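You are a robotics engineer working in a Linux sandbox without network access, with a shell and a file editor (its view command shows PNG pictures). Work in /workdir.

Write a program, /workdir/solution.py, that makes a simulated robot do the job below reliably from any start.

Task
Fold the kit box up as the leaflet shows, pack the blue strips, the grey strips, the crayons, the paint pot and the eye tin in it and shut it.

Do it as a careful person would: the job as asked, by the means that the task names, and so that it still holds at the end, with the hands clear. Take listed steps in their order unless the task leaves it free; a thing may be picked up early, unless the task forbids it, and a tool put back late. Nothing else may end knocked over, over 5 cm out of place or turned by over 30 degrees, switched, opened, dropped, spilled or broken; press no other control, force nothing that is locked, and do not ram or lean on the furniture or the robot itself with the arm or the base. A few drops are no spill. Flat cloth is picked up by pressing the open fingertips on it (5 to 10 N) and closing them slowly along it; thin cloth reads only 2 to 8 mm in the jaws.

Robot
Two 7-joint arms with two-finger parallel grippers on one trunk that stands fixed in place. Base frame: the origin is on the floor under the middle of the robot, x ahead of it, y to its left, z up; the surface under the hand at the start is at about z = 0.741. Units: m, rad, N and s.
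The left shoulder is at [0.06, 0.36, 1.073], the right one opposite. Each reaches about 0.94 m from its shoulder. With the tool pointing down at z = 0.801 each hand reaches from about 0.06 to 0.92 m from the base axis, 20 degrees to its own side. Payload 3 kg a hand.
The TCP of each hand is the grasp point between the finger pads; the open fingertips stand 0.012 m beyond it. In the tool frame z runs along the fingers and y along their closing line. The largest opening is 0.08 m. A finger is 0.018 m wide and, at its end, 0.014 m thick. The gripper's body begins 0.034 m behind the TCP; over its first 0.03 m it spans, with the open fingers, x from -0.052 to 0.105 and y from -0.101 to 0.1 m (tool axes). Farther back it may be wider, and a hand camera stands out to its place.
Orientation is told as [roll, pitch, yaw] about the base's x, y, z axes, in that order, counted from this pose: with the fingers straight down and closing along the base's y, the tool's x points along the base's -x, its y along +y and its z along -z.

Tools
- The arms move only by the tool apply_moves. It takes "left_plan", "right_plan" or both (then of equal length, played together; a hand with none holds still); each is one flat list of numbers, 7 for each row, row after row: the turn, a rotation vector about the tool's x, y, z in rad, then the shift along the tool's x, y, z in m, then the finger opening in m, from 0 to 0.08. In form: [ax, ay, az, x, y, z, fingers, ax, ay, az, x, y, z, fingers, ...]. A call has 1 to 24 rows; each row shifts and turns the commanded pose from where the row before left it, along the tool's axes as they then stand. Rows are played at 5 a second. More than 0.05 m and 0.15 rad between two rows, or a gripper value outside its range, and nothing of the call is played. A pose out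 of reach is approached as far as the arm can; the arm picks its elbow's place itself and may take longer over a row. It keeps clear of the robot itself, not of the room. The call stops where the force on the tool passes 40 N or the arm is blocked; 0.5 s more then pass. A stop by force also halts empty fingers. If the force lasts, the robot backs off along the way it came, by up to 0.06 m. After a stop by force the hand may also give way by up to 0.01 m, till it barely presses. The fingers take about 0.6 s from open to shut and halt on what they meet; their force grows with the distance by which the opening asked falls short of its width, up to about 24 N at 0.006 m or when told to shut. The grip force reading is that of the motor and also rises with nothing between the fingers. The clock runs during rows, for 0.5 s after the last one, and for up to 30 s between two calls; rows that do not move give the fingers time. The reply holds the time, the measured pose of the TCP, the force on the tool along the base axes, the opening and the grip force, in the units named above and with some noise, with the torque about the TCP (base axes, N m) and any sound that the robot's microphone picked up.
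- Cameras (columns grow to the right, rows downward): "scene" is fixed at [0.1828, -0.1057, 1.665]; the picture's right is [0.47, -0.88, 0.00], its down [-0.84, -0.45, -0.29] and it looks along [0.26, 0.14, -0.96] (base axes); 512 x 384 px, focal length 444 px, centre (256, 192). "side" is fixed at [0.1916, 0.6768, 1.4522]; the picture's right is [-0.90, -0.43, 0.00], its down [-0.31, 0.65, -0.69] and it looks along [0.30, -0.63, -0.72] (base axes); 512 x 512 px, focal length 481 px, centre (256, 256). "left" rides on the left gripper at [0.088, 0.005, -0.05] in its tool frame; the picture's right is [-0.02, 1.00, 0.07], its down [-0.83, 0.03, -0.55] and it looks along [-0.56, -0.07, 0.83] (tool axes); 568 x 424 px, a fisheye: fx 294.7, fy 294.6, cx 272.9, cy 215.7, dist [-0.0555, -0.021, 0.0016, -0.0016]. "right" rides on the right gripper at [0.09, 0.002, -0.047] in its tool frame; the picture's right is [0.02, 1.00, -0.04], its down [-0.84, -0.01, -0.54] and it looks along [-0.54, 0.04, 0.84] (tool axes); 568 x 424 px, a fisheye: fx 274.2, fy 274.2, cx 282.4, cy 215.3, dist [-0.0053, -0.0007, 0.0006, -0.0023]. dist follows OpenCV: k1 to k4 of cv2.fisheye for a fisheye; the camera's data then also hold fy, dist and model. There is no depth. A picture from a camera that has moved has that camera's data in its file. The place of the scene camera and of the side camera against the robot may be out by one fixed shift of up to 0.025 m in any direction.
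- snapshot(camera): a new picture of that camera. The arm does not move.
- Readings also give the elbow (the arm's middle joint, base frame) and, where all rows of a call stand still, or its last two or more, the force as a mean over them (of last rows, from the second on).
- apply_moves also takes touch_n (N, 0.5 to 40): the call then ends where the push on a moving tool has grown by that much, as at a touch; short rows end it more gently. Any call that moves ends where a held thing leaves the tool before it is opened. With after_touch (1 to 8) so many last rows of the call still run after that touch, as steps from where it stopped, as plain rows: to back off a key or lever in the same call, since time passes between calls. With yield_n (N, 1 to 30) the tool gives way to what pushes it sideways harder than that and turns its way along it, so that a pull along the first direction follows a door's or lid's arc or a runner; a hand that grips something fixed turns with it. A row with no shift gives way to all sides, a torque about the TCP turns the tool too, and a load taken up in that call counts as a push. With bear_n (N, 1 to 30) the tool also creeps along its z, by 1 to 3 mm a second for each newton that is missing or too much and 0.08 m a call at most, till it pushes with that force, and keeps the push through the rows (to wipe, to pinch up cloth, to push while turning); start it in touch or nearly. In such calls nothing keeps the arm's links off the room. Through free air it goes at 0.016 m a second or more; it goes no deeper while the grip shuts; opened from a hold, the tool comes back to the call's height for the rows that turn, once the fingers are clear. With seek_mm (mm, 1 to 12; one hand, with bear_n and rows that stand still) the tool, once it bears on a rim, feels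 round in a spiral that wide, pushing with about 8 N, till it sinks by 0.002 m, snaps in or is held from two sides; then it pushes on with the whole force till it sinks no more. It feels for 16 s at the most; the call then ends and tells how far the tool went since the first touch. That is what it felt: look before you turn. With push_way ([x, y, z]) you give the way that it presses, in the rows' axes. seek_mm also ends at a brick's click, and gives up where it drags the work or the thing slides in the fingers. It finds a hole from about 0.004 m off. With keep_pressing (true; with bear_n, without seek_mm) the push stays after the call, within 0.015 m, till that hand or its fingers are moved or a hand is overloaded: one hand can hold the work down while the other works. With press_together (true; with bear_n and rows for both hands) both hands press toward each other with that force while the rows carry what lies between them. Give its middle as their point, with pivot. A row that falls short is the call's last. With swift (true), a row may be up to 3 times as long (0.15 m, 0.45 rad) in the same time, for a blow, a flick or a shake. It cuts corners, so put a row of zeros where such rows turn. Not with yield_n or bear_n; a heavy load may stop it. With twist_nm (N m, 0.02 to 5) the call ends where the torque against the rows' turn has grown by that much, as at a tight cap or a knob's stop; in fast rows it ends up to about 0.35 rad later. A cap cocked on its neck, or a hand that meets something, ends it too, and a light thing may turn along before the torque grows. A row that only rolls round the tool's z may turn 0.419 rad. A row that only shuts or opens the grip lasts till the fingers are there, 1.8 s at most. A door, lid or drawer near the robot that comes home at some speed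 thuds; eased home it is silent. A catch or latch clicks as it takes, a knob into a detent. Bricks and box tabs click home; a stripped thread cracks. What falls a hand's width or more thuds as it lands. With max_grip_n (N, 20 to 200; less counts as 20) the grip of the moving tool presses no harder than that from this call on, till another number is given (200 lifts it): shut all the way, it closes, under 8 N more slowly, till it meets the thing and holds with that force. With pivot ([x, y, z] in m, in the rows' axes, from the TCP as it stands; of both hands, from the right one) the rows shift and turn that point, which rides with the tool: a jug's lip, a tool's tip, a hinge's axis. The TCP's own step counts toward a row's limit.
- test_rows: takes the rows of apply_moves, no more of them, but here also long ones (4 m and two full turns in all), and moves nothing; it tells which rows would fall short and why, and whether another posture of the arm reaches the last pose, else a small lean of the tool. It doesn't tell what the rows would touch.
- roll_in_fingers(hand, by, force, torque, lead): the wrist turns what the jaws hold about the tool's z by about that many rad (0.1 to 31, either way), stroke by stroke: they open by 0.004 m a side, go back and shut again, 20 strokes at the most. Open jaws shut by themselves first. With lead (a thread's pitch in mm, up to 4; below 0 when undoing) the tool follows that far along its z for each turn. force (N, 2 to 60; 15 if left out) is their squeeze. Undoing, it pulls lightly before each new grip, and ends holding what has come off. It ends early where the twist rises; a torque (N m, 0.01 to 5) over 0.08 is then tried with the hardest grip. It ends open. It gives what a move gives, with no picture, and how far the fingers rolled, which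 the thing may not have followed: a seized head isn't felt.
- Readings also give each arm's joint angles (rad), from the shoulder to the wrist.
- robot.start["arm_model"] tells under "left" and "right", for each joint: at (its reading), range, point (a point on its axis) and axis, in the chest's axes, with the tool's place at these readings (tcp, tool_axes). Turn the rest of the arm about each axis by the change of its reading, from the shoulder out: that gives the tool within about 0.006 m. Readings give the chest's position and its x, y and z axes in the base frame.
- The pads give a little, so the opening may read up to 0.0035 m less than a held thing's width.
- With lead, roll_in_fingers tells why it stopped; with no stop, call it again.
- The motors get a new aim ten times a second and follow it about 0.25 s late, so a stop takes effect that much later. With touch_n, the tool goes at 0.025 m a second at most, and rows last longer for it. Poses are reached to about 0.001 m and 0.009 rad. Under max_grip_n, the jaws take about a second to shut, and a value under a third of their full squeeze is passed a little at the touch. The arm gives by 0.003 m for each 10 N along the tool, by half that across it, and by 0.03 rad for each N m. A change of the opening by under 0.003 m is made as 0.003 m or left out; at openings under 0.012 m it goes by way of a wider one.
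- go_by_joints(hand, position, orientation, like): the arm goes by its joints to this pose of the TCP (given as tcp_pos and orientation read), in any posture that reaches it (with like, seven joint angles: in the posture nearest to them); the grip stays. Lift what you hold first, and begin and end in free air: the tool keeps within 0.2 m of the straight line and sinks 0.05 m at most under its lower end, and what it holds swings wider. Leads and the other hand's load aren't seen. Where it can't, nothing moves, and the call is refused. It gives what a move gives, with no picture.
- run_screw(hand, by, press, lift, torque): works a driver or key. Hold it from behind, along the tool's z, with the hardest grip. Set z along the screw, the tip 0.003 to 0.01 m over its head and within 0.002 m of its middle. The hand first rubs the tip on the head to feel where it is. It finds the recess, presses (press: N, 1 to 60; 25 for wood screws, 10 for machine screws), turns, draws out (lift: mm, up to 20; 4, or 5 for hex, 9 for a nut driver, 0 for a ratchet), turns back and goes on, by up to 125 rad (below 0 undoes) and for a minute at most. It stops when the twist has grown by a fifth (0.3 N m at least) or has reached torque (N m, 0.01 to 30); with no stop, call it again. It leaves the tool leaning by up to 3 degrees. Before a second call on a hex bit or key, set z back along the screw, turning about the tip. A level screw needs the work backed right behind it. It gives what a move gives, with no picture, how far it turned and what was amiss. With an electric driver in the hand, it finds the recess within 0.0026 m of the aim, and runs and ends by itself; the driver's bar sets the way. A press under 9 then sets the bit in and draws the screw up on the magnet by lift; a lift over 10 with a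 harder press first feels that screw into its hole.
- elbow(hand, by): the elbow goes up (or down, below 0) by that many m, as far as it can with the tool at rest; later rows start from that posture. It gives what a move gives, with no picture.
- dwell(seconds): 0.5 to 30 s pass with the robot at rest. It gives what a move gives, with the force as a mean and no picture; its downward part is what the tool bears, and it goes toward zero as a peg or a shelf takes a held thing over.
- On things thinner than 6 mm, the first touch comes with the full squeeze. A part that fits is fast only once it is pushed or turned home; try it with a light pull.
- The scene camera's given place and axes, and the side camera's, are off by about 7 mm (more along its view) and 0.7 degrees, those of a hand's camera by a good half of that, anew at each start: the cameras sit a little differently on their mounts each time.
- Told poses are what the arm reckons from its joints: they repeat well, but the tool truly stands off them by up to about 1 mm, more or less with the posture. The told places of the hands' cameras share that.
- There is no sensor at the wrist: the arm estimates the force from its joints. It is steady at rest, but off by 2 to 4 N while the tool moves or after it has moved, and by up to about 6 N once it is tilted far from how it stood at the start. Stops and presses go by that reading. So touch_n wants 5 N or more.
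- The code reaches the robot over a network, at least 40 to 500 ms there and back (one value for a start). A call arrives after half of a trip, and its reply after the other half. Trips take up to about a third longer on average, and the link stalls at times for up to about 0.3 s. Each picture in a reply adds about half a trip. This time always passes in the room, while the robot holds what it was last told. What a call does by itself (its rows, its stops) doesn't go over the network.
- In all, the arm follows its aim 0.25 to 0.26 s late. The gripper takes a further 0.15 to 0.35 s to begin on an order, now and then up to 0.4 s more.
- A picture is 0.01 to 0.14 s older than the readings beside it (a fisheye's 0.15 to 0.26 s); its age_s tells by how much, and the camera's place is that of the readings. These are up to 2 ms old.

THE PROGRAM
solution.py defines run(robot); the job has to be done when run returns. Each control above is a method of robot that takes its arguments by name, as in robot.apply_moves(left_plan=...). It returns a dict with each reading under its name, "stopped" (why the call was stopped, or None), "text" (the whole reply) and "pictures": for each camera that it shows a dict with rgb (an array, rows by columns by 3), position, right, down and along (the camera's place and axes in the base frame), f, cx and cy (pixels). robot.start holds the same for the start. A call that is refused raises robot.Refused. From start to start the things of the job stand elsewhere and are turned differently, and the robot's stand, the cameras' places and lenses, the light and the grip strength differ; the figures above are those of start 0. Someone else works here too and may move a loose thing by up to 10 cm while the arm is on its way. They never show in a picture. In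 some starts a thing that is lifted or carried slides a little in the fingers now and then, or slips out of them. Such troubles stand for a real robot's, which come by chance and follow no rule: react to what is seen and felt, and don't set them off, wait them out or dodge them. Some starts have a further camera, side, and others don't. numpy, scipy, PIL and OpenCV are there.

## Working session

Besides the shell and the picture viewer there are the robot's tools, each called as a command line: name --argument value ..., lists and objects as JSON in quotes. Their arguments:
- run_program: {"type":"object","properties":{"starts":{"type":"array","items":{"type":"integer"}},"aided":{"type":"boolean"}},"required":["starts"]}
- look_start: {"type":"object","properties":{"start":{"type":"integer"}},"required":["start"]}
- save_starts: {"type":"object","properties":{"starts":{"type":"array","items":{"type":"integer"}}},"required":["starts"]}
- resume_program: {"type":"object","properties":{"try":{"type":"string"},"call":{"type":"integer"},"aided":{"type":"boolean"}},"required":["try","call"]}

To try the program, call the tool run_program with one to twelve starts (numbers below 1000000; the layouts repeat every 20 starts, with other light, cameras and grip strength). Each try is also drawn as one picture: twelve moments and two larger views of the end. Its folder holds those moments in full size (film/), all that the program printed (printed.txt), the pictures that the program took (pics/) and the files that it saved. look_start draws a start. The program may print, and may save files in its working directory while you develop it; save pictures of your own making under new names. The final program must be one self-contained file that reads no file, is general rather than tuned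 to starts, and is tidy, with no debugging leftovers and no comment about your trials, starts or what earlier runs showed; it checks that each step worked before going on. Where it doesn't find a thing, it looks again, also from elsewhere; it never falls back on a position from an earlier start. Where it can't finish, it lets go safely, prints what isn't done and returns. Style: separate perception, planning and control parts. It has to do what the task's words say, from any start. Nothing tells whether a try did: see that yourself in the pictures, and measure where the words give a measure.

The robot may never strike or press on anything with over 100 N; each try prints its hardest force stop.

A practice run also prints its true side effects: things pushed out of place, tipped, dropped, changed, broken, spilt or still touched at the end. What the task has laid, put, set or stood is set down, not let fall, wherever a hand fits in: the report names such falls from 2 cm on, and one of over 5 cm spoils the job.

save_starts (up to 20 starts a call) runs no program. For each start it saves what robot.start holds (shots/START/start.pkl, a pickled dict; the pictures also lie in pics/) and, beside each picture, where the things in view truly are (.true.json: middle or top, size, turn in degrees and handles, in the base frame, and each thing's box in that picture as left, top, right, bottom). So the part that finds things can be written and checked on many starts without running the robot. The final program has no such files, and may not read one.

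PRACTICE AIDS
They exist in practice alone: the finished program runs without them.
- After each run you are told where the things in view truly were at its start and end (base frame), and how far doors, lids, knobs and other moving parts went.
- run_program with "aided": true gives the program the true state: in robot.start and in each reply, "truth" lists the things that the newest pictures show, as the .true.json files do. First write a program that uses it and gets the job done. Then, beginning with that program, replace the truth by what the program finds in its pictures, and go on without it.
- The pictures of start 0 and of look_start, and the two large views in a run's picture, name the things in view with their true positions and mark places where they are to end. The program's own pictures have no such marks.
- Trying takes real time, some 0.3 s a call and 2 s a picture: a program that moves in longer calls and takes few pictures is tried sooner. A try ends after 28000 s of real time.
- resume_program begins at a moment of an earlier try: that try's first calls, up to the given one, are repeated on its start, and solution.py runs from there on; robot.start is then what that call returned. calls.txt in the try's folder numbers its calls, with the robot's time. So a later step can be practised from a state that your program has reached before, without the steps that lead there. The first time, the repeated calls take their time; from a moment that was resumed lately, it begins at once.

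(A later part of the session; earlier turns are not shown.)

View /tmp/ends.png

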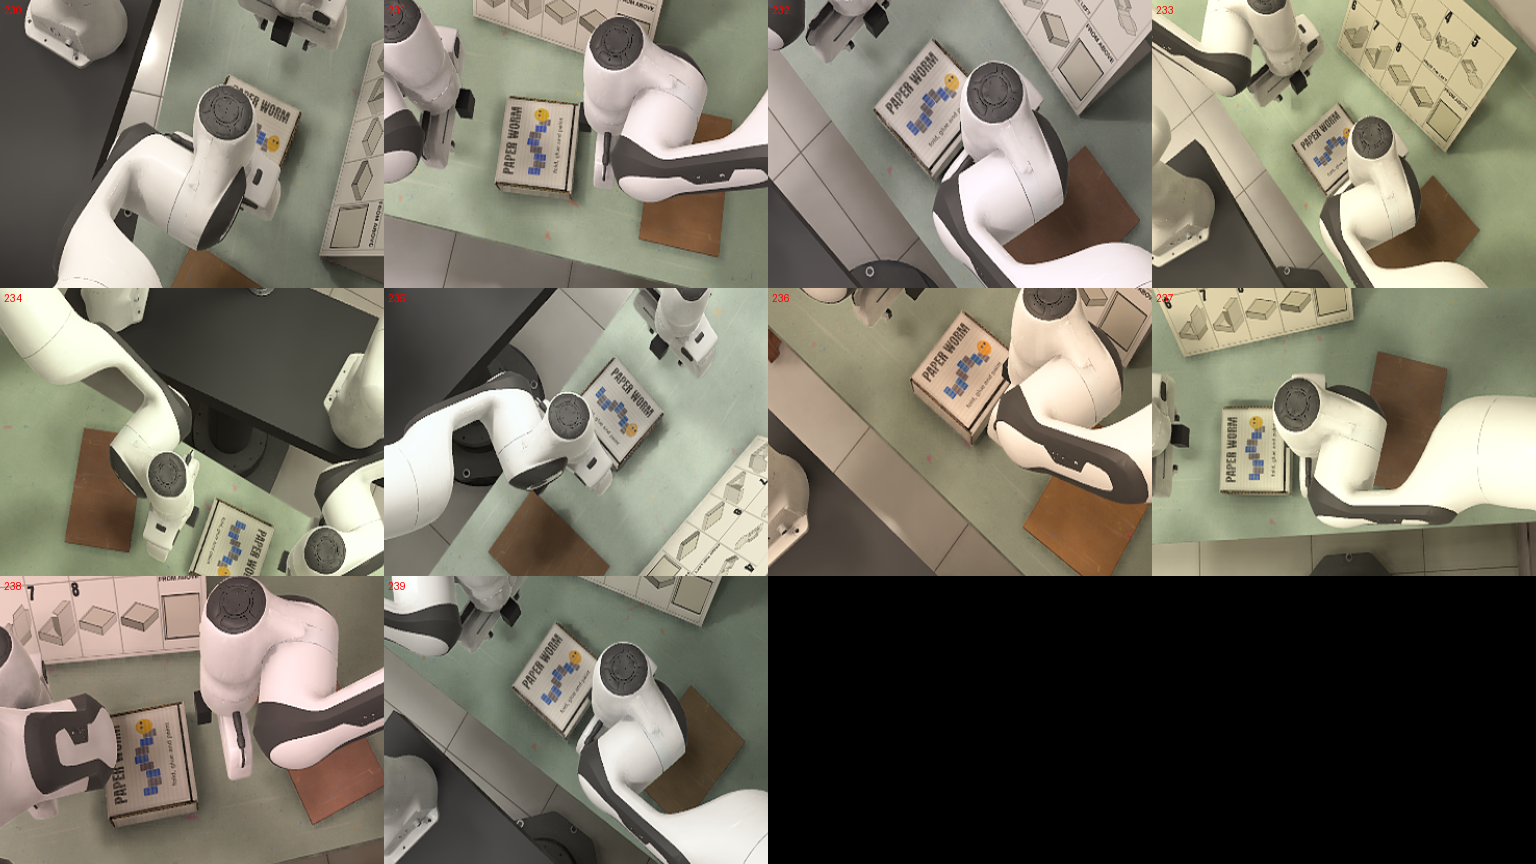

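View /workdir/runs/086_start236/film.png

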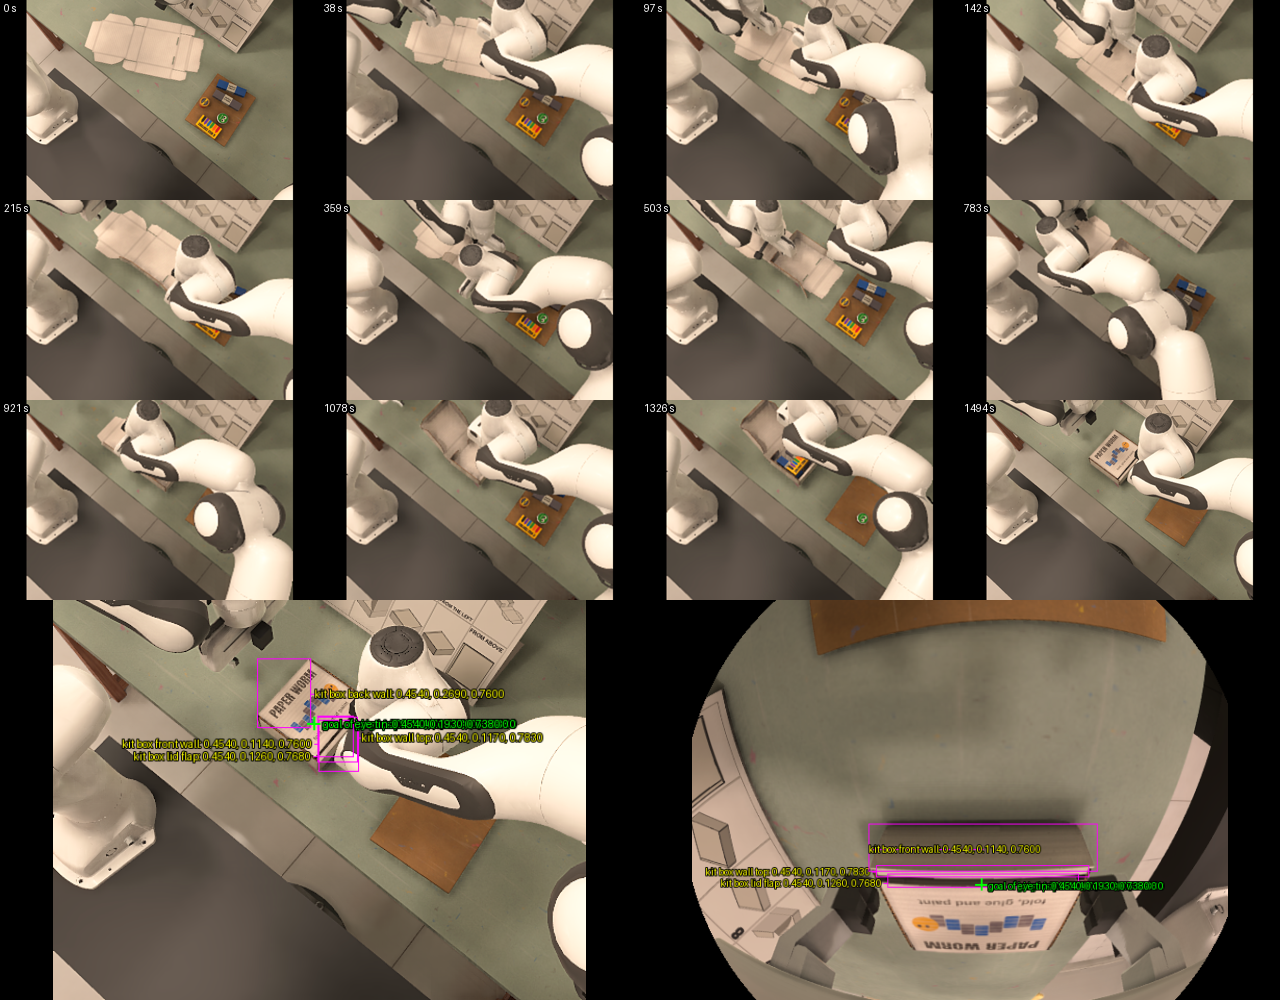

